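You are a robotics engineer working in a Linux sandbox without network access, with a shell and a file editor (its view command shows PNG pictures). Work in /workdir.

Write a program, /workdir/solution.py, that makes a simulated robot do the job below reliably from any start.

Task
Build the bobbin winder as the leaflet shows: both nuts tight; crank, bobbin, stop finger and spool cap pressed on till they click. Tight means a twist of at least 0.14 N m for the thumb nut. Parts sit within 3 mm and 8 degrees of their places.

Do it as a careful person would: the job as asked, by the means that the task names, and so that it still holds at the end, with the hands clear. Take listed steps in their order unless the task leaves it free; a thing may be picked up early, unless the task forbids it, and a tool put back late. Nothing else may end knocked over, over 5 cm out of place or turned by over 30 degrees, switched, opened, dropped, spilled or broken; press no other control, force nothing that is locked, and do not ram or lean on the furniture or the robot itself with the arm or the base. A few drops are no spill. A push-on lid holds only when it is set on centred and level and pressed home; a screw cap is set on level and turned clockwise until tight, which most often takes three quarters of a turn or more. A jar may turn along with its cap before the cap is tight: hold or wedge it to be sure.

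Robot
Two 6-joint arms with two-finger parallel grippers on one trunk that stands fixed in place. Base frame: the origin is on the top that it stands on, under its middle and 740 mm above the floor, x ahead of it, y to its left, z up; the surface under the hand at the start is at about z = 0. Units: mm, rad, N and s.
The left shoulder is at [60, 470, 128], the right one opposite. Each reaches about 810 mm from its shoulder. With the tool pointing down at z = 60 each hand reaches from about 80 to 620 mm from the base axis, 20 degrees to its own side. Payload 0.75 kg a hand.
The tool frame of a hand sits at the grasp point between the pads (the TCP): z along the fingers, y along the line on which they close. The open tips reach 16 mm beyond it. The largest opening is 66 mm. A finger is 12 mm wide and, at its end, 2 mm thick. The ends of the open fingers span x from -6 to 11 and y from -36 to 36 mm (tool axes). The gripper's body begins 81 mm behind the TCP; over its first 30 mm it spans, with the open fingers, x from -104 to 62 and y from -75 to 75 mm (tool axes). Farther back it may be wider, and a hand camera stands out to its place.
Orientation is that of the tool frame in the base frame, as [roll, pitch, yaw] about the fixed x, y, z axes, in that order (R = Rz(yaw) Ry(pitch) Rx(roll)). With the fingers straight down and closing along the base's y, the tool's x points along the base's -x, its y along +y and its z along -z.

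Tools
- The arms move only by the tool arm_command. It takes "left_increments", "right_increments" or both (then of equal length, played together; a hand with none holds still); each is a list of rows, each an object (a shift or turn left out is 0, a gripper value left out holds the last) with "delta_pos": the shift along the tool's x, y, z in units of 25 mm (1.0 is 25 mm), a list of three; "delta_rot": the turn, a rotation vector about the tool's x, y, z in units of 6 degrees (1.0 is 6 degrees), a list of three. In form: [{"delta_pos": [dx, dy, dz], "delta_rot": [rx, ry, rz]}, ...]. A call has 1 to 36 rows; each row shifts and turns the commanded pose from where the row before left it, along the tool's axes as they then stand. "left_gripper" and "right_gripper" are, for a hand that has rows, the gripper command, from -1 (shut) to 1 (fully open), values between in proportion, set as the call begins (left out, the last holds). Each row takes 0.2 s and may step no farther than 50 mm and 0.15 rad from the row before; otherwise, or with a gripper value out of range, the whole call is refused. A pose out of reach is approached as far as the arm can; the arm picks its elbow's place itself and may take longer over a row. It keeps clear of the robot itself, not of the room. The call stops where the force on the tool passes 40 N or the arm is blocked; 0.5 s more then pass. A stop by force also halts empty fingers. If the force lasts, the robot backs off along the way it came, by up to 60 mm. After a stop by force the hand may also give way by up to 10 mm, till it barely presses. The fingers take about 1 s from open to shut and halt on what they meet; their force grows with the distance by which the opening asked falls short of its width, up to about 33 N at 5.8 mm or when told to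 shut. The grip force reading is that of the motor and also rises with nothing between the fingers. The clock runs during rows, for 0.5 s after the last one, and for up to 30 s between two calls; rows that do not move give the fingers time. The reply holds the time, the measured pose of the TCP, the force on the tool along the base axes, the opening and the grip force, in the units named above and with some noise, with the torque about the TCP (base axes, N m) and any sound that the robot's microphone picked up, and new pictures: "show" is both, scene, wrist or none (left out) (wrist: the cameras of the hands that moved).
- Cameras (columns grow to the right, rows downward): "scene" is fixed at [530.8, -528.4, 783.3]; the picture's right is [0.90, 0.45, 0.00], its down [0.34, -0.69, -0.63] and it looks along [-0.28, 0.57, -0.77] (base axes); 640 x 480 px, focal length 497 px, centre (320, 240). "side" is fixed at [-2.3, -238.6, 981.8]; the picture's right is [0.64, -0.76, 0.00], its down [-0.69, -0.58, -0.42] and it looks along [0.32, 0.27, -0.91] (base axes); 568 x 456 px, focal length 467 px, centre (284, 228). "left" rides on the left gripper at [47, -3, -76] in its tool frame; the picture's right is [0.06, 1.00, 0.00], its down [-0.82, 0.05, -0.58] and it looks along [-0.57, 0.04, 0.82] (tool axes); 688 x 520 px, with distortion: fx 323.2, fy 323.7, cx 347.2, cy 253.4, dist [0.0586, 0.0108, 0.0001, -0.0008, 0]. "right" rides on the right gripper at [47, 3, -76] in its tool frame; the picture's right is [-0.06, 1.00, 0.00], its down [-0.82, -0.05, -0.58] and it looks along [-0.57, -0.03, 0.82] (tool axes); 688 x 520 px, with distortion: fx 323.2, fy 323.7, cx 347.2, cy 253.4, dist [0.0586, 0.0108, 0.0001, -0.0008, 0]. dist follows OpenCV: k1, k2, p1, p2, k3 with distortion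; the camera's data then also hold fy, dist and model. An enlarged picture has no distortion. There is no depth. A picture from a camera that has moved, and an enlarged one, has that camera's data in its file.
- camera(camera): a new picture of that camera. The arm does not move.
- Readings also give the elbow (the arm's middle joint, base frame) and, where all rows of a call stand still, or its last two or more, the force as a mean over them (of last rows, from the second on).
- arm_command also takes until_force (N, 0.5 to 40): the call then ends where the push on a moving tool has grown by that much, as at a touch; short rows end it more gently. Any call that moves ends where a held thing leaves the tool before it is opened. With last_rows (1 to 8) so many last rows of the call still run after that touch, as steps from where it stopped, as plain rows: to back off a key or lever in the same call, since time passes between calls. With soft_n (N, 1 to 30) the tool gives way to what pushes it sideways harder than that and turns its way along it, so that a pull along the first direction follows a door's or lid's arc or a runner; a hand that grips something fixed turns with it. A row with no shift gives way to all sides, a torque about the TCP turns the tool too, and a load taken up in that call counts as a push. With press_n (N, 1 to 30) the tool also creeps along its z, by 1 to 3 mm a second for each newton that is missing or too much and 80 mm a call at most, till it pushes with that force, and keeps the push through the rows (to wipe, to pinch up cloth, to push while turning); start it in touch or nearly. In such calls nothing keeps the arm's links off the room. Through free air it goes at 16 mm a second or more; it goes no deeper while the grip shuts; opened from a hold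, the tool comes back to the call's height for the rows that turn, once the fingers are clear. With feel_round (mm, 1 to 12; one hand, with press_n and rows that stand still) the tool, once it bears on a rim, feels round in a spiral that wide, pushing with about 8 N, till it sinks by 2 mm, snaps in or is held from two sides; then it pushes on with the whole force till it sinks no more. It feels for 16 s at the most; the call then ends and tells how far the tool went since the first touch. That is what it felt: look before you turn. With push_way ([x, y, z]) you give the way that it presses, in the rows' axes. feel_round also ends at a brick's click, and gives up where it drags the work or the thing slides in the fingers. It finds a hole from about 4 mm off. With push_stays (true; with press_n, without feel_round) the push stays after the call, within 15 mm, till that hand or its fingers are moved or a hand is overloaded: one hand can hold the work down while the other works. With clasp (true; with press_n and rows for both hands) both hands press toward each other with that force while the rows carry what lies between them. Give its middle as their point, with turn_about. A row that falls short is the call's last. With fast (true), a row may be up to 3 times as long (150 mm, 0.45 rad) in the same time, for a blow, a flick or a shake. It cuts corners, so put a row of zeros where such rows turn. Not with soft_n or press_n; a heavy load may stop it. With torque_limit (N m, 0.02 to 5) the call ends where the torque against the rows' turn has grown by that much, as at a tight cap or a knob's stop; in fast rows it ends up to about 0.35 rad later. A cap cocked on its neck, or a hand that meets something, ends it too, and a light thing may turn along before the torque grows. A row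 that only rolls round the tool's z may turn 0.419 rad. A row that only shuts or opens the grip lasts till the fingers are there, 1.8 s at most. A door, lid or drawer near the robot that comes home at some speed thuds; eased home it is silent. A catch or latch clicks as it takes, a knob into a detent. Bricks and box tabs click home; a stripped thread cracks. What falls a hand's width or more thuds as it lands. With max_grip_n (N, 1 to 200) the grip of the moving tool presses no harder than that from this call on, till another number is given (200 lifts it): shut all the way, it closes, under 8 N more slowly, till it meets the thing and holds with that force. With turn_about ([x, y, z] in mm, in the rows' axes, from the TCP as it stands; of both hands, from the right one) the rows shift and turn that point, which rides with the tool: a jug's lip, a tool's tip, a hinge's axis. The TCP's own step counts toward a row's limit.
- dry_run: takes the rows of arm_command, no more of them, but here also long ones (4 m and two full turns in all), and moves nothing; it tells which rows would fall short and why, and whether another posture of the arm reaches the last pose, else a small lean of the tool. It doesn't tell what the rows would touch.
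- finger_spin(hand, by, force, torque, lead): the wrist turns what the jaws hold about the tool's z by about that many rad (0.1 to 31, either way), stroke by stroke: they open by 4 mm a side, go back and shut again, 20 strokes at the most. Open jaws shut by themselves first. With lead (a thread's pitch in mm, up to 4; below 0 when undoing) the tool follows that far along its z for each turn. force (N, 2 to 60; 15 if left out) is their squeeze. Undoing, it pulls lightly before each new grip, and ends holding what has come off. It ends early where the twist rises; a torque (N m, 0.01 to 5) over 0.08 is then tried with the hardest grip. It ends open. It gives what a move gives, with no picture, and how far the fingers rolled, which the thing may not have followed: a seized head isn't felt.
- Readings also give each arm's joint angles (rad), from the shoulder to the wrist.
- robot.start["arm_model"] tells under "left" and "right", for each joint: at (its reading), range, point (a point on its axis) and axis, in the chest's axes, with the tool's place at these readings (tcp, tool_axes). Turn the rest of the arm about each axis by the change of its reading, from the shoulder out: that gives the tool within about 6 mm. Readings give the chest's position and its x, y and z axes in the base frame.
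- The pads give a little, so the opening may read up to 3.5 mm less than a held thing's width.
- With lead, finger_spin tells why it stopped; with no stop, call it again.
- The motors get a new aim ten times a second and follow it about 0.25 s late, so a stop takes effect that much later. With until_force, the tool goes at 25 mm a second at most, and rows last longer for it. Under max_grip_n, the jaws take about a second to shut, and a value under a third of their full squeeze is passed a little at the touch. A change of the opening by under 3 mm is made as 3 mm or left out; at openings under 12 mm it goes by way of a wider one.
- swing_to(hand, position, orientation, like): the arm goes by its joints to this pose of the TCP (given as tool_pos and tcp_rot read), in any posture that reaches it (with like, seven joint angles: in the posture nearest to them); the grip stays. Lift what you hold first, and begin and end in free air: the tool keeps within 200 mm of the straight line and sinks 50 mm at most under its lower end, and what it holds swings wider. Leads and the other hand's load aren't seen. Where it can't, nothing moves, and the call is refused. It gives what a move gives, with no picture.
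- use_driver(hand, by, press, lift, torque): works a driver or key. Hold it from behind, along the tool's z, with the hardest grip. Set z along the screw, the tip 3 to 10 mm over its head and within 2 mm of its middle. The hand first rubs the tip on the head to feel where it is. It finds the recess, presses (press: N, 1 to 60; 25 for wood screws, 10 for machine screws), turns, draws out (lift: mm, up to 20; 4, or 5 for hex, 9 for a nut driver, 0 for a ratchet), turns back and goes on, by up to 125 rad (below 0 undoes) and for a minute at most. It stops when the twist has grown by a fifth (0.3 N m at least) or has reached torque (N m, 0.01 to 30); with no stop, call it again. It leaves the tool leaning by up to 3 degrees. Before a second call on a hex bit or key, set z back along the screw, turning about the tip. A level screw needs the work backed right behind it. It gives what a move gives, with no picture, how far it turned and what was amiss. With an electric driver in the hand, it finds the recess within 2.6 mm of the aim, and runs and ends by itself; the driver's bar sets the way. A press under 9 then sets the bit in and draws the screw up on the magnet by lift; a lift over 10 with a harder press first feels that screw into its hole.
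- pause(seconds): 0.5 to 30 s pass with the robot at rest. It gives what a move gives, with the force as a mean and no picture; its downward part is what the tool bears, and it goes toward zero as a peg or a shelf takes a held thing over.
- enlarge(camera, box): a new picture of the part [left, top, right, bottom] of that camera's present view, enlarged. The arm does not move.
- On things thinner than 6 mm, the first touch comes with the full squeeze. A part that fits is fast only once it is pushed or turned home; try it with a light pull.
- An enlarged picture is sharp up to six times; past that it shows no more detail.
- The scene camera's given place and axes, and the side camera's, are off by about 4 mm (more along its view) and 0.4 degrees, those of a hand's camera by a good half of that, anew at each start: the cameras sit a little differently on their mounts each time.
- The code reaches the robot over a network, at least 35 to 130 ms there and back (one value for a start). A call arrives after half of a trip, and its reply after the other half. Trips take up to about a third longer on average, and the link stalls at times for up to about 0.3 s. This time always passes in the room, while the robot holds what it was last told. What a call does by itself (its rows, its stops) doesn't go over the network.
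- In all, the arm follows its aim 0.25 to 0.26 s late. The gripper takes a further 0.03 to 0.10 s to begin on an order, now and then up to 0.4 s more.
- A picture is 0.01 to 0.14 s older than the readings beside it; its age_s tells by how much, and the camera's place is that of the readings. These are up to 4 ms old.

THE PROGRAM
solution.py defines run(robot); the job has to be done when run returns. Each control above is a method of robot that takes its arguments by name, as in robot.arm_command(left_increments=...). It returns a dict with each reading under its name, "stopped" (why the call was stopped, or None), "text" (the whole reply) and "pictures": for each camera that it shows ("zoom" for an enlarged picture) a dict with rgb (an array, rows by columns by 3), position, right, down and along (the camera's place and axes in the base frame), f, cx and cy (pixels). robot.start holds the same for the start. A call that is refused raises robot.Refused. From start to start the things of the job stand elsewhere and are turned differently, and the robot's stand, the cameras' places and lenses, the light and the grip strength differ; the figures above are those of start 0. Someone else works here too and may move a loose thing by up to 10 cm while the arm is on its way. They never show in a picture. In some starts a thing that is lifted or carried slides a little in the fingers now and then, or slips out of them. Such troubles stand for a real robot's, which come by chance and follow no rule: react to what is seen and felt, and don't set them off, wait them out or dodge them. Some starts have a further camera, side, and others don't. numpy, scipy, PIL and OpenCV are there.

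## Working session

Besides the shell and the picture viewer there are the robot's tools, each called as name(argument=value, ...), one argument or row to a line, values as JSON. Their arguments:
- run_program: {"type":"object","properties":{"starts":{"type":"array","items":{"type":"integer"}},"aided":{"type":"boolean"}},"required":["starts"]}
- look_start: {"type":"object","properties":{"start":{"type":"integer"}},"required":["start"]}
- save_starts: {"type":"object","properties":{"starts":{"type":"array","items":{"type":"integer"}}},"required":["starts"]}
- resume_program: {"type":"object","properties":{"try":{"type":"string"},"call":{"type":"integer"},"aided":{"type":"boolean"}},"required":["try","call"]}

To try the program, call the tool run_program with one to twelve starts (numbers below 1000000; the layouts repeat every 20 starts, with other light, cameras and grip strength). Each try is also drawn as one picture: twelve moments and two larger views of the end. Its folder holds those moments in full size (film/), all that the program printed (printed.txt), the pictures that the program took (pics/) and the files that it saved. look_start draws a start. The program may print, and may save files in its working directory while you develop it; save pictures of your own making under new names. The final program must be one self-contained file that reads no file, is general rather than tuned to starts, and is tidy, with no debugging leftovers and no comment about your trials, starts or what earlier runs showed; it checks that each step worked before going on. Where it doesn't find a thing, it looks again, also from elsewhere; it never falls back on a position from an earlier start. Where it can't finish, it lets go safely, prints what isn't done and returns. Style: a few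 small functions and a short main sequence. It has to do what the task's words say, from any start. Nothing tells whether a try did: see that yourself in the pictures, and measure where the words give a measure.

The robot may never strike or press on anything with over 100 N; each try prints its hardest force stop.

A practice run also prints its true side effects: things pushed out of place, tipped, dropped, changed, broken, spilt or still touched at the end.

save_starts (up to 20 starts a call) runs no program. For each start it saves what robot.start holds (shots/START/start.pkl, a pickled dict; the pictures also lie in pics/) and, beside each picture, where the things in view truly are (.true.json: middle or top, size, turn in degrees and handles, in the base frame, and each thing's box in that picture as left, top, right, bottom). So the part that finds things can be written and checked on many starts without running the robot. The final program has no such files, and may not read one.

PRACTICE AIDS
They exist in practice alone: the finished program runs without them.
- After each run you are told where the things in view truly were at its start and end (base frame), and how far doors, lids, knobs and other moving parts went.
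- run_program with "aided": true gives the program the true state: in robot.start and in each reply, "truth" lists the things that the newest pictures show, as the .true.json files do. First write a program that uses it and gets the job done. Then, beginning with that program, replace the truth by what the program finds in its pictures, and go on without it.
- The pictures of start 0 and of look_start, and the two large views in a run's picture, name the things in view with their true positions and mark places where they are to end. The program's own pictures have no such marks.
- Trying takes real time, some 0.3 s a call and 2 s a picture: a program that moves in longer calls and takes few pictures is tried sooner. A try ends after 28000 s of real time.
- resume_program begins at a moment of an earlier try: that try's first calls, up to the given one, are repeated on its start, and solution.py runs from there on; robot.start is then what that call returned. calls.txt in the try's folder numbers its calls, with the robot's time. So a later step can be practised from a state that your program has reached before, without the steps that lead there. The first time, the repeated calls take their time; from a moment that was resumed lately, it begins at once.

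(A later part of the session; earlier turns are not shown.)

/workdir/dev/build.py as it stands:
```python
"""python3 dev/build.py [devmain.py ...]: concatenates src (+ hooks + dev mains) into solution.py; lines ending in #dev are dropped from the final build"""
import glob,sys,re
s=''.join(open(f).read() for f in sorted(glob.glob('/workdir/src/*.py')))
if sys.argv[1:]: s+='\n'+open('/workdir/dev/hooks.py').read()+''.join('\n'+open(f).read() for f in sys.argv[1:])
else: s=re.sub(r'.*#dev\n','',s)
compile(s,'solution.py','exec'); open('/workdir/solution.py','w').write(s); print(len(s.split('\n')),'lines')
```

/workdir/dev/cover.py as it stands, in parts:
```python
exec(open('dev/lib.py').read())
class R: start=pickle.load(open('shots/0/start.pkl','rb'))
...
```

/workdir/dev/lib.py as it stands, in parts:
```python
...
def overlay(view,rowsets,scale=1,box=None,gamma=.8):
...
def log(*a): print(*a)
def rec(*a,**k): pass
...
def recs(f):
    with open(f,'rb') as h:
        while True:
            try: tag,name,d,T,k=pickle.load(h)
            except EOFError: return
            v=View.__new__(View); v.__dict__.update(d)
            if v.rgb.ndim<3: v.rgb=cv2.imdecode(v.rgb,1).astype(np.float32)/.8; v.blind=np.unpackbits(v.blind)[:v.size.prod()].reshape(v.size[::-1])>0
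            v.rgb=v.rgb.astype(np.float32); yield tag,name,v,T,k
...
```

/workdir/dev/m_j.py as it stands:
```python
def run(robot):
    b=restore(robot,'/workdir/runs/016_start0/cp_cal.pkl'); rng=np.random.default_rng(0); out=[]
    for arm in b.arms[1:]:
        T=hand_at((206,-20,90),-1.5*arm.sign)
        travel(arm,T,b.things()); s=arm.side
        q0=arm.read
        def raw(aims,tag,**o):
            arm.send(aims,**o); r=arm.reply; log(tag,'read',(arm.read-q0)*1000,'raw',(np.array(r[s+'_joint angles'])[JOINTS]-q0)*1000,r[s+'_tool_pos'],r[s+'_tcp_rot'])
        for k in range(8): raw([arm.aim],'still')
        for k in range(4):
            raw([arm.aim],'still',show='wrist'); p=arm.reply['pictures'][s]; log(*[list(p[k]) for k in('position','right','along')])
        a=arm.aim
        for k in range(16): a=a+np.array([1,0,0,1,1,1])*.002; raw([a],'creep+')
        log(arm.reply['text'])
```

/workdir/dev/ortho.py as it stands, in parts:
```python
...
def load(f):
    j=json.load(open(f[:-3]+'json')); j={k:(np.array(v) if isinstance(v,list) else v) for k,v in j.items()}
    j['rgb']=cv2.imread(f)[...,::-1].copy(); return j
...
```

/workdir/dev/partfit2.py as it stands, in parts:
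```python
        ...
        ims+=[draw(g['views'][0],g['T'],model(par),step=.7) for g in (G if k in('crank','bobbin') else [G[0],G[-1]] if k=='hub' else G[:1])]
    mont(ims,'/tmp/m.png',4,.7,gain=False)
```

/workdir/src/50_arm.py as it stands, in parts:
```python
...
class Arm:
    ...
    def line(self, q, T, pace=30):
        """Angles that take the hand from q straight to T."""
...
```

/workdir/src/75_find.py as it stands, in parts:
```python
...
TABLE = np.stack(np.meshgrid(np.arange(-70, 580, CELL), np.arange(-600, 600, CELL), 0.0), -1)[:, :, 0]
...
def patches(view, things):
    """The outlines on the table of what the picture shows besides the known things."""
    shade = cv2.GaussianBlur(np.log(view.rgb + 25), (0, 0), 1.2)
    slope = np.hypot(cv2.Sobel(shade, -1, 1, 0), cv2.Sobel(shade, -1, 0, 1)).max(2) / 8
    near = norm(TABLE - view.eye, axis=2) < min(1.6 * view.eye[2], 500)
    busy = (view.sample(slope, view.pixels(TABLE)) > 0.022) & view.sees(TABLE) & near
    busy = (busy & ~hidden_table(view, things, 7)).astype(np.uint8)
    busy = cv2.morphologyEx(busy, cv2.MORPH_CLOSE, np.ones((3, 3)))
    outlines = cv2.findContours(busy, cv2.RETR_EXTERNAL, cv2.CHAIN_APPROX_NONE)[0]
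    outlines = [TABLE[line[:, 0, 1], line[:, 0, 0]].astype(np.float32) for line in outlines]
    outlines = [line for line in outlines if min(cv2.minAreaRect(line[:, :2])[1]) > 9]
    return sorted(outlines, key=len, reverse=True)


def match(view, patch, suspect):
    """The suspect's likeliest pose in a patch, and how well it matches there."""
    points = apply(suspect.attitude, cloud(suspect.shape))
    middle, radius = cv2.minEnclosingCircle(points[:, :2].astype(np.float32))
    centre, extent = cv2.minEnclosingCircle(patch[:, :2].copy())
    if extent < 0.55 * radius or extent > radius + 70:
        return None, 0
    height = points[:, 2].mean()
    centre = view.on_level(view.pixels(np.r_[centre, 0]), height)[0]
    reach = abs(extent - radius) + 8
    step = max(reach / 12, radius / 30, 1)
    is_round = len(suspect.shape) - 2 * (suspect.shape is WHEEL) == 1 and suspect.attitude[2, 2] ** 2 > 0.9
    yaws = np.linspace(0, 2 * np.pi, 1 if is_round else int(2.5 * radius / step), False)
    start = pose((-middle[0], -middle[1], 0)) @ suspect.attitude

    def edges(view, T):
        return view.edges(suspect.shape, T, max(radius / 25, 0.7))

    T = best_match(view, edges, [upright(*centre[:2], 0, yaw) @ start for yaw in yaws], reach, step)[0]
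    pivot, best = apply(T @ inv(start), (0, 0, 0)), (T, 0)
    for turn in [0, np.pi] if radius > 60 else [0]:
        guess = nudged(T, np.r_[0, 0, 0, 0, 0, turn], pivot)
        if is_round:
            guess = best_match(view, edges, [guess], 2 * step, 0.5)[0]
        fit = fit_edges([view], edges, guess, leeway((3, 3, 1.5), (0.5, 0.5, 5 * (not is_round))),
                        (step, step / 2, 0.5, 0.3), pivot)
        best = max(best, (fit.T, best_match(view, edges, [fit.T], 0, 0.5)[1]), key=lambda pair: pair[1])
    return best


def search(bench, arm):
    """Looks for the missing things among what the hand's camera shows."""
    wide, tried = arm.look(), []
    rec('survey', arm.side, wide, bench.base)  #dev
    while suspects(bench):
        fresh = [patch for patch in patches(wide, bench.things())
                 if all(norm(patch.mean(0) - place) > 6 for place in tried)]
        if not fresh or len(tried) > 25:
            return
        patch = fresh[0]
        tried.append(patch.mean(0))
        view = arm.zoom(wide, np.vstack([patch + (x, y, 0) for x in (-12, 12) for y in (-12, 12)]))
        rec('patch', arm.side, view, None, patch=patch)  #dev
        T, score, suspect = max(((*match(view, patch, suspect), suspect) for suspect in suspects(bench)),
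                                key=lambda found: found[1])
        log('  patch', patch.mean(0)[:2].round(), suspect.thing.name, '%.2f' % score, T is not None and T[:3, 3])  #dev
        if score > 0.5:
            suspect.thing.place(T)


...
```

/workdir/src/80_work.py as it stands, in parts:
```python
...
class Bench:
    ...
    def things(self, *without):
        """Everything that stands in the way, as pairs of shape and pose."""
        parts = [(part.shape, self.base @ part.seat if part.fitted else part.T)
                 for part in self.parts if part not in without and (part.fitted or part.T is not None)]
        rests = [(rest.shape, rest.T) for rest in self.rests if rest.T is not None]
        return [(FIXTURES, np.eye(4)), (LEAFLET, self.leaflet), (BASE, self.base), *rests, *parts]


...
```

run_program(
  starts=[20,21,22,23,24,25,26,27,28,29],
  aided=true,
)

```text
start 20: the program crashed; ended at 83 s after 40 calls; force stops 0; side effects: none; picture: runs/029_start20/film.png
truly, at the start (base frame, mm): drive wheel middle [409.0, -213.0, 24.0], turned -56.0 degrees; idler hub middle [338.0, 364.0, 7.0], turned 83.0 degrees; rubber tyre middle [362.0, 229.0, 5.0], turned -157.0 degrees; spindle middle [430.0, 352.0, 23.0], turned 24.0 degrees; bridge plate middle [338.0, -53.0, 16.0], turned -100.0 degrees; spool pin middle [296.0, 150.0, 49.0], turned -89.0 degrees; felt pad middle [294.0, 254.0, 20.0], turned -89.0 degrees; thread spool middle [203.0, 394.0, 26.0], turned -97.0 degrees; thread guide middle [295.0, 202.0, 32.0], turned -89.0 degrees; thumb nut middle [481.0, -251.0, 7.0], turned 100.0 degrees; thumb nut middle [267.0, -340.0, 7.0], turned 145.0 degrees; crank middle [185.0, -277.0, 8.0], turned 6.0 degrees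; bobbin middle [325.0, 68.0, 6.0], turned 76.0 degrees; stop finger middle [277.0, -193.0, 6.0], turned -72.0 degrees; spool cap middle [59.0, -181.0, 6.0], turned -130.0 degrees; pin rest middle [295.0, 202.0, 13.0], turned -89.0 degrees
truly, at the end (base frame, mm): drive wheel middle [409.0, -213.0, 24.0], turned -56.0 degrees; idler hub middle [338.0, 364.0, 7.0], turned 83.0 degrees; rubber tyre middle [362.0, 229.0, 5.0], turned -157.0 degrees; spindle middle [430.0, 352.0, 23.0], turned 24.0 degrees; bridge plate middle [338.0, -53.0, 16.0], turned -100.0 degrees; spool pin middle [296.0, 150.0, 49.0], turned -89.0 degrees; felt pad middle [294.0, 254.0, 20.0], turned -89.0 degrees; thread spool middle [203.0, 394.0, 26.0], turned -97.0 degrees; thread guide middle [295.0, 202.0, 32.0], turned -89.0 degrees; thumb nut middle [481.0, -251.0, 7.0], turned 100.0 degrees; thumb nut middle [267.0, -340.0, 7.0], turned 145.0 degrees; crank middle [185.0, -277.0, 8.0], turned 6.0 degrees; bobbin middle [325.0, 68.0, 6.0], turned 76.0 degrees; stop finger middle [277.0, -193.0, 6.0], turned -72.0 degrees; spool cap middle [59.0, -181.0, 6.0], turned -130.0 degrees; pin rest middle [295.0, 202.0, 13.0], turned -89.0 degrees
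Traceback (most recent call last):
  File "solution.py", line 1488, in run
    for a in b.arms: survey(b,a)
                     ~~~~~~^^^^^
  File "solution.py", line 1136, in survey
    search(bench, arm)
    ~~~~~~^^^^^^^^^^^^
  File "solution.py", line 1114, in search
    fresh = [patch for patch in patches(wide, bench.things())
                                ~~~~~~~^^^^^^^^^^^^^^^^^^^^^^
  File "solution.py", line 1075, in patches
    outlines = [line for line in outlines if min(cv2.minAreaRect(line[:, :2])[1]) > 9]
                                                 ~~~~~~~~~~~~~~~^^^^^^^^^^^^^
cv2.error: OpenCV(4.12.0) /io/opencv/modules/imgproc/src/convhull.cpp:143: error: (-215:Assertion failed) total >= 0 && (depth == CV_32F || depth == CV_32S) in function 'convexHull'

start 21: the program crashed; ended at 78 s after 40 calls; force stops 0; side effects: none; picture: runs/029_start21/film.png
truly, at the start (base frame, mm): drive wheel middle [405.0, -365.0, 24.0], turned -83.0 degrees; idler hub middle [133.0, 292.0, 7.0], turned 68.0 degrees; rubber tyre middle [193.0, 203.0, 5.0], turned -76.0 degrees; spindle middle [443.0, 161.0, 23.0], turned -126.0 degrees; bridge plate middle [366.0, 75.0, 16.0], turned -88.0 degrees; spool pin middle [347.0, 249.0, 49.0], turned -85.0 degrees; felt pad middle [338.0, 353.0, 20.0], turned -85.0 degrees; thread spool middle [440.0, 271.0, 26.0], turned -18.0 degrees; thread guide middle [343.0, 301.0, 32.0], turned -85.0 degrees; thumb nut middle [106.0, -141.0, 7.0], turned 42.0 degrees; thumb nut middle [427.0, -126.0, 7.0], turned 151.0 degrees; crank middle [459.0, -55.0, 8.0], turned -8.0 degrees; bobbin middle [467.0, -3.0, 6.0], turned -31.0 degrees; stop finger middle [242.0, -160.0, 6.0], turned -108.0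 degrees; spool cap middle [331.0, -250.0, 6.0], turned -41.0 degrees; winder base middle [270.0, 30.0, 29.0], turned -90.0 degrees
truly, at the end (base frame, mm): drive wheel middle [405.0, -365.0, 24.0], turned -83.0 degrees; idler hub middle [133.0, 292.0, 7.0], turned 68.0 degrees; rubber tyre middle [193.0, 203.0, 5.0], turned -76.0 degrees; spindle middle [443.0, 161.0, 23.0], turned -126.0 degrees; bridge plate middle [366.0, 75.0, 16.0], turned -88.0 degrees; spool pin middle [347.0, 249.0, 49.0], turned -85.0 degrees; felt pad middle [338.0, 353.0, 20.0], turned -85.0 degrees; thread spool middle [440.0, 271.0, 26.0], turned -18.0 degrees; thread guide middle [343.0, 301.0, 32.0], turned -85.0 degrees; thumb nut middle [106.0, -141.0, 7.0], turned 42.0 degrees; thumb nut middle [427.0, -126.0, 7.0], turned 151.0 degrees; crank middle [459.0, -55.0, 8.0], turned -8.0 degrees; bobbin middle [467.0, -3.0, 6.0], turned -31.0 degrees; stop finger middle [242.0, -160.0, 6.0], turned -108.0 degrees; spool cap middle [331.0, -250.0, 6.0], turned -41.0 degrees; pin rest middle [343.0, 301.0, 13.0], turned -85.0 degrees
Traceback (most recent call last):
  File "solution.py", line 1488, in run
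    for a in b.arms: survey(b,a)
                     ~~~~~~^^^^^
  File "solution.py", line 1136, in survey
    search(bench, arm)
    ~~~~~~^^^^^^^^^^^^
  File "solution.py", line 1114, in search
    fresh = [patch for patch in patches(wide, bench.things())
                                ~~~~~~~^^^^^^^^^^^^^^^^^^^^^^
  File "solution.py", line 1075, in patches
    outlines = [line for line in outlines if min(cv2.minAreaRect(line[:, :2])[1]) > 9]
                                                 ~~~~~~~~~~~~~~~^^^^^^^^^^^^^
cv2.error: OpenCV(4.12.0) /io/opencv/modules/imgproc/src/convhull.cpp:143: error: (-215:Assertion failed) total >= 0 && (depth == CV_32F || depth == CV_32S) in function 'convexHull'

start 22: the program crashed; ended at 69 s after 34 calls; force stops 0; side effects: none; picture: runs/029_start22/film.png
truly, at the start (base frame, mm): drive wheel middle [424.0, -408.0, 24.0], turned 165.0 degrees; idler hub middle [376.0, -52.0, 7.0], turned 179.0 degrees; rubber tyre middle [429.0, -37.0, 5.0], turned -53.0 degrees; spindle middle [290.0, 199.0, 23.0], turned -159.0 degrees; bridge plate middle [372.0, -198.0, 16.0], turned -64.0 degrees; spool pin middle [357.0, 36.0, 49.0], turned -89.0 degrees; felt pad middle [356.0, 140.0, 20.0], turned -89.0 degrees; thread spool middle [252.0, 135.0, 26.0], turned 22.0 degrees; thread guide middle [356.0, 88.0, 32.0], turned -89.0 degrees; thumb nut middle [199.0, -506.0, 7.0], turned 75.0 degrees; thumb nut middle [105.0, -160.0, 7.0], turned 3.0 degrees; crank middle [329.0, -433.0, 8.0], turned -150.0 degrees; bobbin middle [184.0, 230.0, 6.0], turned -6.0 degrees; stop finger middle [227.0, -334.0, 6.0], turned -83.0 degrees; spool cap middle [255.0, -420.0, 6.0], turned -151.0 degrees; pin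 rest middle [356.0, 88.0, 13.0], turned -89.0 degrees
truly, at the end (base frame, mm): drive wheel middle [424.0, -408.0, 24.0], turned 165.0 degrees; idler hub middle [376.0, -52.0, 7.0], turned 179.0 degrees; rubber tyre middle [429.0, -37.0, 5.0], turned -53.0 degrees; spindle middle [290.0, 199.0, 23.0], turned -159.0 degrees; bridge plate middle [372.0, -198.0, 16.0], turned -64.0 degrees; spool pin middle [357.0, 36.0, 49.0], turned -89.0 degrees; felt pad middle [356.0, 140.0, 20.0], turned -89.0 degrees; thread spool middle [252.0, 135.0, 26.0], turned 22.0 degrees; thread guide middle [356.0, 88.0, 32.0], turned -89.0 degrees; thumb nut middle [199.0, -506.0, 7.0], turned 75.0 degrees; thumb nut middle [105.0, -160.0, 7.0], turned 3.0 degrees; crank middle [329.0, -433.0, 8.0], turned -150.0 degrees; bobbin middle [184.0, 230.0, 6.0], turned -6.0 degrees; stop finger middle [227.0, -334.0, 6.0], turned -83.0 degrees; spool cap middle [255.0, -420.0, 6.0], turned -151.0 degrees; thread cone middle [600.0, 375.0, 57.0], turned -20.0 degrees
Traceback (most recent call last):
  File "solution.py", line 1488, in run
    for a in b.arms: survey(b,a)
                     ~~~~~~^^^^^
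  File "solution.py", line 1136, in survey
    search(bench, arm)
    ~~~~~~^^^^^^^^^^^^
  File "solution.py", line 1114, in search
    fresh = [patch for patch in patches(wide, bench.things())
                                ~~~~~~~^^^^^^^^^^^^^^^^^^^^^^
  File "solution.py", line 1075, in patches
    outlines = [line for line in outlines if min(cv2.minAreaRect(line[:, :2])[1]) > 9]
                                                 ~~~~~~~~~~~~~~~^^^^^^^^^^^^^
cv2.error: OpenCV(4.12.0) /io/opencv/modules/imgproc/src/convhull.cpp:143: error: (-215:Assertion failed) total >= 0 && (depth == CV_32F || depth == CV_32S) in function 'convexHull'

start 23: the program crashed; ended at 74 s after 36 calls; force stops 0; side effects: none; picture: runs/029_start23/film.png
truly, at the start (base frame, mm): drive wheel middle [445.0, -398.0, 24.0], turned -63.0 degrees; idler hub middle [469.0, 110.0, 7.0], turned -45.0 degrees; rubber tyre middle [179.0, 83.0, 5.0], turned -136.0 degrees; spindle middle [328.0, 304.0, 23.0], turned -13.0 degrees; bridge plate middle [406.0, -43.0, 16.0], turned -90.0 degrees; spool pin middle [407.0, 93.0, 49.0], turned -85.0 degrees; felt pad middle [398.0, 197.0, 20.0], turned -85.0 degrees; thread spool middle [123.0, -12.0, 26.0], turned 86.0 degrees; thread guide middle [403.0, 145.0, 32.0], turned -85.0 degrees; thumb nut middle [231.0, -403.0, 7.0], turned -140.0 degrees; thumb nut middle [390.0, -325.0, 7.0], turned 85.0 degrees; crank middle [92.0, -240.0, 8.0], turned -53.0 degrees; bobbin middle [371.0, -164.0, 6.0], turned 36.0 degrees; stop finger middle [259.0, -286.0, 6.0], turned 79.0 degrees; spool cap middle [447.0, -267.0, 6.0], turned 103.0 degrees; bridge rest middle [406.0, -42.0, 6.0], turned -90.0 degrees
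truly, at the end (base frame, mm): drive wheel middle [445.0, -398.0, 24.0], turned -63.0 degrees; idler hub middle [469.0, 110.0, 7.0], turned -45.0 degrees; rubber tyre middle [179.0, 83.0, 5.0], turned -136.0 degrees; spindle middle [328.0, 304.0, 23.0], turned -13.0 degrees; bridge plate middle [406.0, -43.0, 16.0], turned -90.0 degrees; spool pin middle [407.0, 93.0, 49.0], turned -85.0 degrees; felt pad middle [398.0, 197.0, 20.0], turned -85.0 degrees; thread spool middle [123.0, -12.0, 26.0], turned 86.0 degrees; thread guide middle [403.0, 145.0, 32.0], turned -85.0 degrees; thumb nut middle [231.0, -403.0, 7.0], turned -140.0 degrees; thumb nut middle [390.0, -325.0, 7.0], turned 85.0 degrees; crank middle [92.0, -240.0, 8.0], turned -53.0 degrees; bobbin middle [371.0, -164.0, 6.0], turned 36.0 degrees; stop finger middle [259.0, -286.0, 6.0], turned 79.0 degrees; spool cap middle [447.0, -267.0, 6.0], turned 103.0 degrees; pin rest middle [403.0, 145.0, 13.0], turned -85.0 degrees
Traceback (most recent call last):
  File "solution.py", line 1488, in run
    for a in b.arms: survey(b,a)
                     ~~~~~~^^^^^
  File "solution.py", line 1136, in survey
    search(bench, arm)
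    ~~~~~~^^^^^^^^^^^^
  File "solution.py", line 1114, in search
    fresh = [patch for patch in patches(wide, bench.things())
                                ~~~~~~~^^^^^^^^^^^^^^^^^^^^^^
  File "solution.py", line 1075, in patches
    outlines = [line for line in outlines if min(cv2.minAreaRect(line[:, :2])[1]) > 9]
                                                 ~~~~~~~~~~~~~~~^^^^^^^^^^^^^
cv2.error: OpenCV(4.12.0) /io/opencv/modules/imgproc/src/convhull.cpp:143: error: (-215:Assertion failed) total >= 0 && (depth == CV_32F || depth == CV_32S) in function 'convexHull'

start 24: the program crashed; ended at 81 s after 42 calls; force stops 0; side effects: none; picture: runs/029_start24/film.png
truly, at the start (base frame, mm): drive wheel middle [183.0, -165.0, 24.0], turned -143.0 degrees; idler hub middle [332.0, 287.0, 7.0], turned -74.0 degrees; rubber tyre middle [246.0, 416.0, 5.0], turned 3.0 degrees; spindle middle [92.0, 273.0, 23.0], turned -128.0 degrees; bridge plate middle [305.0, 46.0, 16.0], turned -104.0 degrees; spool pin middle [236.0, 242.0, 49.0], turned -106.0 degrees; felt pad middle [266.0, 342.0, 20.0], turned -106.0 degrees; thread spool middle [156.0, 319.0, 26.0], turned 134.0 degrees; thread guide middle [251.0, 292.0, 32.0], turned -106.0 degrees; thumb nut middle [150.0, -367.0, 7.0], turned 90.0 degrees; thumb nut middle [195.0, -250.0, 7.0], turned 89.0 degrees; crank middle [305.0, -91.0, 8.0], turned -33.0 degrees; bobbin middle [327.0, 232.0, 6.0], turned 144.0 degrees; stop finger middle [196.0, -336.0, 6.0], turned -59.0 degrees; spool cap middle [-27.0, -82.0, 6.0], turned 71.0 degrees; leaflet middle [518.0, 12.0, 133.0], turned -92.0 degrees
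truly, at the end (base frame, mm): drive wheel middle [183.0, -165.0, 24.0], turned -143.0 degrees; idler hub middle [332.0, 287.0, 7.0], turned -74.0 degrees; rubber tyre middle [246.0, 416.0, 5.0], turned 3.0 degrees; spindle middle [92.0, 273.0, 23.0], turned -128.0 degrees; bridge plate middle [305.0, 46.0, 16.0], turned -104.0 degrees; spool pin middle [236.0, 242.0, 49.0], turned -106.0 degrees; felt pad middle [266.0, 342.0, 20.0], turned -106.0 degrees; thread spool middle [156.0, 319.0, 26.0], turned 134.0 degrees; thread guide middle [251.0, 292.0, 32.0], turned -106.0 degrees; thumb nut middle [150.0, -367.0, 7.0], turned 90.0 degrees; thumb nut middle [195.0, -250.0, 7.0], turned 89.0 degrees; crank middle [305.0, -91.0, 8.0], turned -33.0 degrees; bobbin middle [327.0, 232.0, 6.0], turned 144.0 degrees; stop finger middle [196.0, -336.0, 6.0], turned -59.0 degrees; spool cap middle [-27.0, -82.0, 6.0], turned 71.0 degrees; pin rest middle [251.0, 292.0, 13.0], turned -106.0 degrees
Traceback (most recent call last):
  File "solution.py", line 1488, in run
    for a in b.arms: survey(b,a)
                     ~~~~~~^^^^^
  File "solution.py", line 1136, in survey
    search(bench, arm)
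    ~~~~~~^^^^^^^^^^^^
  File "solution.py", line 1114, in search
    fresh = [patch for patch in patches(wide, bench.things())
                                ~~~~~~~^^^^^^^^^^^^^^^^^^^^^^
  File "solution.py", line 1075, in patches
    outlines = [line for line in outlines if min(cv2.minAreaRect(line[:, :2])[1]) > 9]
                                                 ~~~~~~~~~~~~~~~^^^^^^^^^^^^^
cv2.error: OpenCV(4.12.0) /io/opencv/modules/imgproc/src/convhull.cpp:143: error: (-215:Assertion failed) total >= 0 && (depth == CV_32F || depth == CV_32S) in function 'convexHull'

start 25: the program crashed; ended at 71 s after 36 calls; force stops 0; side effects: none; picture: runs/029_start25/film.png
truly, at the start (base frame, mm): drive wheel middle [154.0, -146.0, 24.0], turned -42.0 degrees; idler hub middle [109.0, 216.0, 7.0], turned -63.0 degrees; rubber tyre middle [366.0, 39.0, 5.0], turned -74.0 degrees; spindle middle [447.0, 327.0, 23.0], turned -20.0 degrees; bridge plate middle [451.0, -51.0, 16.0], turned -102.0 degrees; spool pin middle [246.0, 121.0, 49.0], turned -118.0 degrees; felt pad middle [295.0, 213.0, 20.0], turned -118.0 degrees; thread spool middle [252.0, 341.0, 26.0], turned -132.0 degrees; thread guide middle [270.0, 167.0, 32.0], turned -118.0 degrees; thumb nut middle [371.0, -157.0, 7.0], turned 141.0 degrees; thumb nut middle [351.0, -269.0, 7.0], turned -50.0 degrees; crank middle [414.0, -374.0, 8.0], turned 126.0 degrees; bobbin middle [369.0, 171.0, 6.0], turned -102.0 degrees; stop finger middle [152.0, -353.0, 6.0], turned -44.0 degrees; spool cap middle [209.0, -272.0, 6.0], turned 122.0 degrees; winder base middle [270.0, -70.0, 29.0], turned -90.0 degrees
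truly, at the end (base frame, mm): drive wheel middle [154.0, -146.0, 24.0], turned -42.0 degrees; idler hub middle [109.0, 216.0, 7.0], turned -63.0 degrees; rubber tyre middle [366.0, 39.0, 5.0], turned -74.0 degrees; spindle middle [447.0, 327.0, 23.0], turned -20.0 degrees; bridge plate middle [451.0, -51.0, 16.0], turned -102.0 degrees; spool pin middle [246.0, 121.0, 49.0], turned -118.0 degrees; felt pad middle [295.0, 213.0, 20.0], turned -118.0 degrees; thread spool middle [252.0, 341.0, 26.0], turned -132.0 degrees; thread guide middle [270.0, 167.0, 32.0], turned -118.0 degrees; thumb nut middle [371.0, -157.0, 7.0], turned 141.0 degrees; thumb nut middle [351.0, -269.0, 7.0], turned -50.0 degrees; crank middle [414.0, -374.0, 8.0], turned 126.0 degrees; bobbin middle [369.0, 171.0, 6.0], turned -102.0 degrees; stop finger middle [152.0, -353.0, 6.0], turned -44.0 degrees; spool cap middle [209.0, -272.0, 6.0], turned 122.0 degrees; pin rest middle [270.0, 167.0, 13.0], turned -118.0 degrees
Traceback (most recent call last):
  File "solution.py", line 1488, in run
    for a in b.arms: survey(b,a)
                     ~~~~~~^^^^^
  File "solution.py", line 1136, in survey
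    search(bench, arm)
    ~~~~~~^^^^^^^^^^^^
  File "solution.py", line 1114, in search
    fresh = [patch for patch in patches(wide, bench.things())
                                ~~~~~~~^^^^^^^^^^^^^^^^^^^^^^
  File "solution.py", line 1075, in patches
    outlines = [line for line in outlines if min(cv2.minAreaRect(line[:, :2])[1]) > 9]
                                                 ~~~~~~~~~~~~~~~^^^^^^^^^^^^^
cv2.error: OpenCV(4.12.0) /io/opencv/modules/imgproc/src/convhull.cpp:143: error: (-215:Assertion failed) total >= 0 && (depth == CV_32F || depth == CV_32S) in function 'convexHull'

start 26: the program crashed; ended at 81 s after 42 calls; force stops 0; side effects: none; picture: runs/029_start26/film.png
truly, at the start (base frame, mm): drive wheel middle [200.0, -366.0, 24.0], turned 61.0 degrees; idler hub middle [250.0, 251.0, 7.0], turned -20.0 degrees; rubber tyre middle [206.0, 186.0, 5.0], turned 107.0 degrees; spindle middle [397.0, 27.0, 23.0], turned -168.0 degrees; bridge plate middle [291.0, -60.0, 16.0], turned -76.0 degrees; spool pin middle [304.0, 76.0, 49.0], turned -86.0 degrees; felt pad middle [296.0, 180.0, 20.0], turned -86.0 degrees; thread spool middle [85.0, 149.0, 26.0], turned -137.0 degrees; thread guide middle [300.0, 128.0, 32.0], turned -86.0 degrees; thumb nut middle [385.0, -180.0, 7.0], turned -36.0 degrees; thumb nut middle [259.0, -215.0, 7.0], turned 132.0 degrees; crank middle [348.0, -355.0, 8.0], turned -112.0 degrees; bobbin middle [304.0, 237.0, 6.0], turned 50.0 degrees; stop finger middle [255.0, -297.0, 6.0], turned -87.0 degrees; spool cap middle [373.0, 104.0, 6.0], turned -149.0 degrees; pin rest middle [300.0, 128.0, 13.0], turned -86.0 degrees
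truly, at the end (base frame, mm): drive wheel middle [200.0, -366.0, 24.0], turned 61.0 degrees; idler hub middle [250.0, 251.0, 7.0], turned -20.0 degrees; rubber tyre middle [206.0, 186.0, 5.0], turned 107.0 degrees; spindle middle [397.0, 27.0, 23.0], turned -168.0 degrees; bridge plate middle [291.0, -60.0, 16.0], turned -76.0 degrees; spool pin middle [304.0, 76.0, 49.0], turned -86.0 degrees; felt pad middle [296.0, 180.0, 20.0], turned -86.0 degrees; thread spool middle [85.0, 149.0, 26.0], turned -137.0 degrees; thread guide middle [300.0, 128.0, 32.0], turned -86.0 degrees; thumb nut middle [385.0, -180.0, 7.0], turned -36.0 degrees; thumb nut middle [259.0, -215.0, 7.0], turned 132.0 degrees; crank middle [348.0, -355.0, 8.0], turned -112.0 degrees; bobbin middle [304.0, 237.0, 6.0], turned 50.0 degrees; stop finger middle [255.0, -297.0, 6.0], turned -87.0 degrees; spool cap middle [373.0, 104.0, 6.0], turned -149.0 degrees; pin rest middle [300.0, 128.0, 13.0], turned -86.0 degrees
Traceback (most recent call last):
  File "solution.py", line 1488, in run
    for a in b.arms: survey(b,a)
                     ~~~~~~^^^^^
  File "solution.py", line 1136, in survey
    search(bench, arm)
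    ~~~~~~^^^^^^^^^^^^
  File "solution.py", line 1114, in search
    fresh = [patch for patch in patches(wide, bench.things())
                                ~~~~~~~^^^^^^^^^^^^^^^^^^^^^^
  File "solution.py", line 1075, in patches
    outlines = [line for line in outlines if min(cv2.minAreaRect(line[:, :2])[1]) > 9]
                                                 ~~~~~~~~~~~~~~~^^^^^^^^^^^^^
cv2.error: OpenCV(4.12.0) /io/opencv/modules/imgproc/src/convhull.cpp:143: error: (-215:Assertion failed) total >= 0 && (depth == CV_32F || depth == CV_32S) in function 'convexHull'

start 27: the program crashed; ended at 76 s after 38 calls; force stops 0; side effects: none; picture: runs/029_start27/film.png
truly, at the start (base frame, mm): drive wheel middle [273.0, -411.0, 24.0], turned -28.0 degrees; idler hub middle [461.0, 238.0, 7.0], turned 114.0 degrees; rubber tyre middle [205.0, 328.0, 5.0], turned -120.0 degrees; spindle middle [325.0, 247.0, 23.0], turned -100.0 degrees; bridge plate middle [383.0, 69.0, 16.0], turned -87.0 degrees; spool pin middle [393.0, 209.0, 49.0], turned -92.0 degrees; felt pad middle [397.0, 313.0, 20.0], turned -92.0 degrees; thread spool middle [463.0, 437.0, 26.0], turned -65.0 degrees; thread guide middle [395.0, 261.0, 32.0], turned -92.0 degrees; thumb nut middle [150.0, -71.0, 7.0], turned 68.0 degrees; thumb nut middle [382.0, -239.0, 7.0], turned 37.0 degrees; crank middle [216.0, -213.0, 8.0], turned -85.0 degrees; bobbin middle [259.0, 250.0, 6.0], turned -51.0 degrees; stop finger middle [98.0, -298.0, 6.0], turned 23.0 degrees; spool cap middle [402.0, -77.0, 6.0], turned -22.0 degrees; winder base middle [270.0, 30.0, 29.0], turned -90.0 degrees
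truly, at the end (base frame, mm): drive wheel middle [273.0, -411.0, 24.0], turned -28.0 degrees; idler hub middle [461.0, 238.0, 7.0], turned 114.0 degrees; rubber tyre middle [205.0, 328.0, 5.0], turned -120.0 degrees; spindle middle [325.0, 247.0, 23.0], turned -100.0 degrees; bridge plate middle [383.0, 69.0, 16.0], turned -87.0 degrees; spool pin middle [393.0, 209.0, 49.0], turned -92.0 degrees; felt pad middle [397.0, 313.0, 20.0], turned -92.0 degrees; thread spool middle [463.0, 437.0, 26.0], turned -65.0 degrees; thread guide middle [395.0, 261.0, 32.0], turned -92.0 degrees; thumb nut middle [150.0, -71.0, 7.0], turned 68.0 degrees; thumb nut middle [382.0, -239.0, 7.0], turned 37.0 degrees; crank middle [216.0, -213.0, 8.0], turned -85.0 degrees; bobbin middle [259.0, 250.0, 6.0], turned -51.0 degrees; stop finger middle [98.0, -298.0, 6.0], turned 23.0 degrees; spool cap middle [402.0, -77.0, 6.0], turned -22.0 degrees; pin rest middle [395.0, 261.0, 13.0], turned -92.0 degrees
Traceback (most recent call last):
  File "solution.py", line 1488, in run
    for a in b.arms: survey(b,a)
                     ~~~~~~^^^^^
  File "solution.py", line 1136, in survey
    search(bench, arm)
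    ~~~~~~^^^^^^^^^^^^
  File "solution.py", line 1114, in search
    fresh = [patch for patch in patches(wide, bench.things())
                                ~~~~~~~^^^^^^^^^^^^^^^^^^^^^^
  File "solution.py", line 1075, in patches
    outlines = [line for line in outlines if min(cv2.minAreaRect(line[:, :2])[1]) > 9]
                                                 ~~~~~~~~~~~~~~~^^^^^^^^^^^^^
cv2.error: OpenCV(4.12.0) /io/opencv/modules/imgproc/src/convhull.cpp:143: error: (-215:Assertion failed) total >= 0 && (depth == CV_32F || depth == CV_32S) in function 'convexHull'

start 28: the program crashed; ended at 84 s after 44 calls; force stops 0; side effects: none; picture: runs/029_start28/film.png
truly, at the start (base frame, mm): drive wheel middle [53.0, -250.0, 24.0], turned -92.0 degrees; idler hub middle [-11.0, 125.0, 7.0], turned 114.0 degrees; rubber tyre middle [123.0, 199.0, 5.0], turned -122.0 degrees; spindle middle [165.0, -240.0, 23.0], turned 83.0 degrees; bridge plate middle [273.0, -24.0, 16.0], turned -90.0 degrees; spool pin middle [220.0, 139.0, 49.0], turned -78.0 degrees; felt pad middle [198.0, 241.0, 20.0], turned -78.0 degrees; thread spool middle [314.0, 106.0, 26.0], turned 155.0 degrees; thread guide middle [209.0, 190.0, 32.0], turned -78.0 degrees; thumb nut middle [284.0, -337.0, 7.0], turned 31.0 degrees; thumb nut middle [170.0, -411.0, 7.0], turned 6.0 degrees; crank middle [396.0, -403.0, 8.0], turned 165.0 degrees; bobbin middle [92.0, 315.0, 6.0], turned -126.0 degrees; stop finger middle [324.0, -217.0, 6.0], turned 155.0 degrees; spool cap middle [338.0, -3.0, 6.0], turned -117.0 degrees; bridge rest middle [273.0, -23.0, 6.0], turned -90.0 degrees
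truly, at the end (base frame, mm): drive wheel middle [53.0, -250.0, 24.0], turned -92.0 degrees; idler hub middle [-11.0, 125.0, 7.0], turned 114.0 degrees; rubber tyre middle [123.0, 199.0, 5.0], turned -122.0 degrees; spindle middle [165.0, -240.0, 23.0], turned 83.0 degrees; bridge plate middle [273.0, -24.0, 16.0], turned -90.0 degrees; spool pin middle [220.0, 139.0, 49.0], turned -78.0 degrees; felt pad middle [198.0, 241.0, 20.0], turned -78.0 degrees; thread spool middle [314.0, 106.0, 26.0], turned 155.0 degrees; thread guide middle [209.0, 190.0, 32.0], turned -78.0 degrees; thumb nut middle [284.0, -337.0, 7.0], turned 31.0 degrees; thumb nut middle [170.0, -411.0, 7.0], turned 6.0 degrees; crank middle [396.0, -403.0, 8.0], turned 165.0 degrees; bobbin middle [92.0, 315.0, 6.0], turned -126.0 degrees; stop finger middle [324.0, -217.0, 6.0], turned 155.0 degrees; spool cap middle [338.0, -3.0, 6.0], turned -117.0 degrees; pin rest middle [209.0, 190.0, 13.0], turned -78.0 degrees
Traceback (most recent call last):
  File "solution.py", line 1488, in run
    for a in b.arms: survey(b,a)
                     ~~~~~~^^^^^
  File "solution.py", line 1136, in survey
    search(bench, arm)
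    ~~~~~~^^^^^^^^^^^^
  File "solution.py", line 1114, in search
    fresh = [patch for patch in patches(wide, bench.things())
                                ~~~~~~~^^^^^^^^^^^^^^^^^^^^^^
  File "solution.py", line 1075, in patches
    outlines = [line for line in outlines if min(cv2.minAreaRect(line[:, :2])[1]) > 9]
                                                 ~~~~~~~~~~~~~~~^^^^^^^^^^^^^
cv2.error: OpenCV(4.12.0) /io/opencv/modules/imgproc/src/convhull.cpp:143: error: (-215:Assertion failed) total >= 0 && (depth == CV_32F || depth == CV_32S) in function 'convexHull'

start 29: the program crashed; ended at 72 s after 36 calls; force stops 0; side effects: none; picture: runs/029_start29/film.png
truly, at the start (base frame, mm): drive wheel middle [101.0, -336.0, 24.0], turned -53.0 degrees; idler hub middle [432.0, 132.0, 7.0], turned -94.0 degrees; rubber tyre middle [177.0, 369.0, 5.0], turned -59.0 degrees; spindle middle [309.0, 69.0, 23.0], turned 159.0 degrees; bridge plate middle [365.0, -48.0, 16.0], turned -57.0 degrees; spool pin middle [357.0, 147.0, 49.0], turned -62.0 degrees; felt pad middle [309.0, 239.0, 20.0], turned -62.0 degrees; thread spool middle [230.0, 114.0, 26.0], turned -166.0 degrees; thread guide middle [333.0, 193.0, 32.0], turned -62.0 degrees; thumb nut middle [436.0, -274.0, 7.0], turned -139.0 degrees; thumb nut middle [282.0, -378.0, 7.0], turned 125.0 degrees; crank middle [361.0, -232.0, 8.0], turned -173.0 degrees; bobbin middle [420.0, 72.0, 6.0], turned 105.0 degrees; stop finger middle [45.0, -149.0, 6.0], turned -45.0 degrees; spool cap middle [180.0, -304.0, 6.0], turned -15.0 degrees; pin rest middle [333.0, 193.0, 13.0], turned -62.0 degrees
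truly, at the end (base frame, mm): drive wheel middle [101.0, -336.0, 24.0], turned -53.0 degrees; idler hub middle [432.0, 132.0, 7.0], turned -94.0 degrees; rubber tyre middle [177.0, 369.0, 5.0], turned -59.0 degrees; spindle middle [309.0, 69.0, 23.0], turned 159.0 degrees; bridge plate middle [365.0, -48.0, 16.0], turned -57.0 degrees; spool pin middle [357.0, 147.0, 49.0], turned -62.0 degrees; felt pad middle [309.0, 239.0, 20.0], turned -62.0 degrees; thread spool middle [230.0, 114.0, 26.0], turned -166.0 degrees; thread guide middle [333.0, 193.0, 32.0], turned -62.0 degrees; thumb nut middle [436.0, -274.0, 7.0], turned -139.0 degrees; thumb nut middle [282.0, -378.0, 7.0], turned 125.0 degrees; crank middle [361.0, -232.0, 8.0], turned -173.0 degrees; bobbin middle [420.0, 72.0, 6.0], turned 105.0 degrees; stop finger middle [45.0, -149.0, 6.0], turned -45.0 degrees; spool cap middle [180.0, -304.0, 6.0], turned -15.0 degrees; pin rest middle [333.0, 193.0, 13.0], turned -62.0 degrees
Traceback (most recent call last):
  File "solution.py", line 1488, in run
    for a in b.arms: survey(b,a)
                     ~~~~~~^^^^^
  File "solution.py", line 1136, in survey
    search(bench, arm)
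    ~~~~~~^^^^^^^^^^^^
  File "solution.py", line 1114, in search
    fresh = [patch for patch in patches(wide, bench.things())
                                ~~~~~~~^^^^^^^^^^^^^^^^^^^^^^
  File "solution.py", line 1075, in patches
    outlines = [line for line in outlines if min(cv2.minAreaRect(line[:, :2])[1]) > 9]
                                                 ~~~~~~~~~~~~~~~^^^^^^^^^^^^^
cv2.error: OpenCV(4.12.0) /io/opencv/modules/imgproc/src/convhull.cpp:143: error: (-215:Assertion failed) total >= 0 && (depth == CV_32F || depth == CV_32S) in function 'convexHull'
```

```bash
cd /workdir; for d in runs/029*; do echo == $d $(grep -c patch $d/log.txt) $(grep "^base\|REAL\|MISSING\|MB" $d/log.txt | cut -c1-100); tail -1 $d/printed.txt; done
```

```text
== runs/029_start20 0 base [220.24 -17.32] 0.45404038504527505 [220.0, -20.0, 29.0] REAL 74.4713659286499 cpu 7.956999913

== runs/029_start21 0 base [266.37 30.73] 0.47931304043167994 [270.0, 30.0, 29.0] REAL 71.86020302772522 cpu 7.623193444

== runs/029_start22 0 base [ 231.26 -119.43] 0.6404134746946696 [220.0, -120.0, 29.0] REAL 55.81645369529724 cpu 5.518480208

== runs/029_start23 0 base [271.66 -68.01] -0.2740156719766685 [270.0, -70.0, 29.0] REAL 65.03389573097229 cpu 6.621683175

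== runs/029_start24 0 base [175.8 30.49] -0.29048141772589764 [170.0, 30.0, 29.0] REAL 77.35413718223572 cpu 7.473890402

== runs/029_start25 0 base [269.33 -68.07] 0.4128402233457331 [270.0, -70.0, 29.0] REAL 65.56654906272888 cpu 6.100930836

== runs/029_start26 0 base [171.2 -18.05] 0.08456740796541105 [170.0, -20.0, 29.0] REAL 67.43664407730103 cpu 7.769873449

== runs/029_start27 0 base [274.9 33.39] -0.010445998078183945 [270.0, 30.0, 29.0] REAL 68.58903193473816 cpu 6.327097072

== runs/029_start28 0 base [124.99 -66.84] 0.21875867881680844 [120.0, -70.0, 29.0] REAL 80.3853988647461 cpu 7.403174131

== runs/029_start29 0 base [218.62 -71.86] -0.10273676336660006 [220.0, -70.0, 29.0] REAL 67.77275800704956 cpu 6.055788246
```

```bash
cd /workdir && python3 - <<'E'
s=open('src/75_find.py').read()
s=s.replace("outlines = [TABLE[line[:, 0, 1], line[:, 0, 0]].astype(np.float32) for line in outlines]","outlines = [TABLE[line[:, 0, 1], line[:, 0, 0], :2].astype(np.float32) for line in outlines]")
s=s.replace("cv2.minAreaRect(line[:, :2])","cv2.minAreaRect(line)").replace("cv2.minEnclosingCircle(patch[:, :2].copy())","cv2.minEnclosingCircle(patch)")
s=s.replace("np.vstack([patch + (x, y, 0) for x in (-12, 12) for y in (-12, 12)])","np.vstack([np.c_[patch + (x, y), 0 * patch[:, 0]] for x in (-12, 12) for y in (-12, 12)])")
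open('src/75_find.py','w').write(s)
s=open('dev/build.py').read()
s=s.replace("+''.join('\\n'+open(f).read() for f in sys.argv[1:])","+''.join('\\n'+open(f).read() for f in sys.argv[1:])+open('/workdir/dev/guard.py').read()")
open('dev/build.py','w').write(s)
open('dev/guard.py','w').write('''
_run=run
def run(robot):
    try: _run(robot)
    except Exception:
        import traceback; log('CRASH',traceback.format_exc())
''')
E
cat > dev/t_find.py <<'E'
exec(open('dev/lib.py').read())
def load_cp(path):
    class U(pickle.Unpickler):
        def find_class(s,m,n): return globals()[n] if m=='devmod' else super().find_class(m,n)
    return U(open(path,'rb')).load()[0]
tiles=[]
for d in sys.argv[1:]:
    b=load_cp(d+'/cp_cal.pkl')
    for tag,name,wide,T,k in recs(d+'/rec.pkl'):
        class A:
            side='x'
            def look(s): return wide
            def zoom(s,v,p): return wide
        t=time.time(); ps=patches(wide,b.things()); print(d,len(ps),time.time()-t); search(b,A()); print(time.time()-t)
        rows=[np.c_[p,0*p[:,0]] for p in ps]
        tiles.append(overlay(wide,[np.vstack(rows)]+[wide.edges(s,T,1) for s,T in b.things()[3:]])); break
cv2.imwrite('/tmp/m.png',np.hstack(tiles))
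E
python3 dev/t_find.py runs/029_start20 runs/029_start24
```

```text
runs/029_start20 4 0.09810876846313477
  patch [ 193. -271.] bobbin 0.49 [ 212.92 -285.08    0.78]
  patch [ 175. -447.] bobbin 0.27 [ 163.36 -436.97   -0.2 ]
  patch [ 170. -512.] bobbin 0.29 [ 160.75 -508.59    0.42]
  patch [ 272. -338.] thumb nut 0.88 [ 273.21 -340.33   -1.08]
5.551478624343872
runs/029_start24 4 0.08705615997314453
  patch [ 172. -473.] spindle 0.32 [ 124.29 -455.72   -0.6 ]
  patch [ 204. -248.] thumb nut 0.91 [ 203.74 -249.23   -0.58]
  patch [ 207. -335.] stop finger 0.75 [ 211.75 -330.95    0.1 ]
  patch [ 158. -366.] thumb nut 0.91 [ 158.04 -366.26   -0.54]
  patch [ 214. -259.] idler hub 0.81 [ 204.52 -250.94    0.34]
  patch [ 170. -376.] bobbin 0.84 [ 157.91 -366.16    0.88]
7.7323338985443115
```

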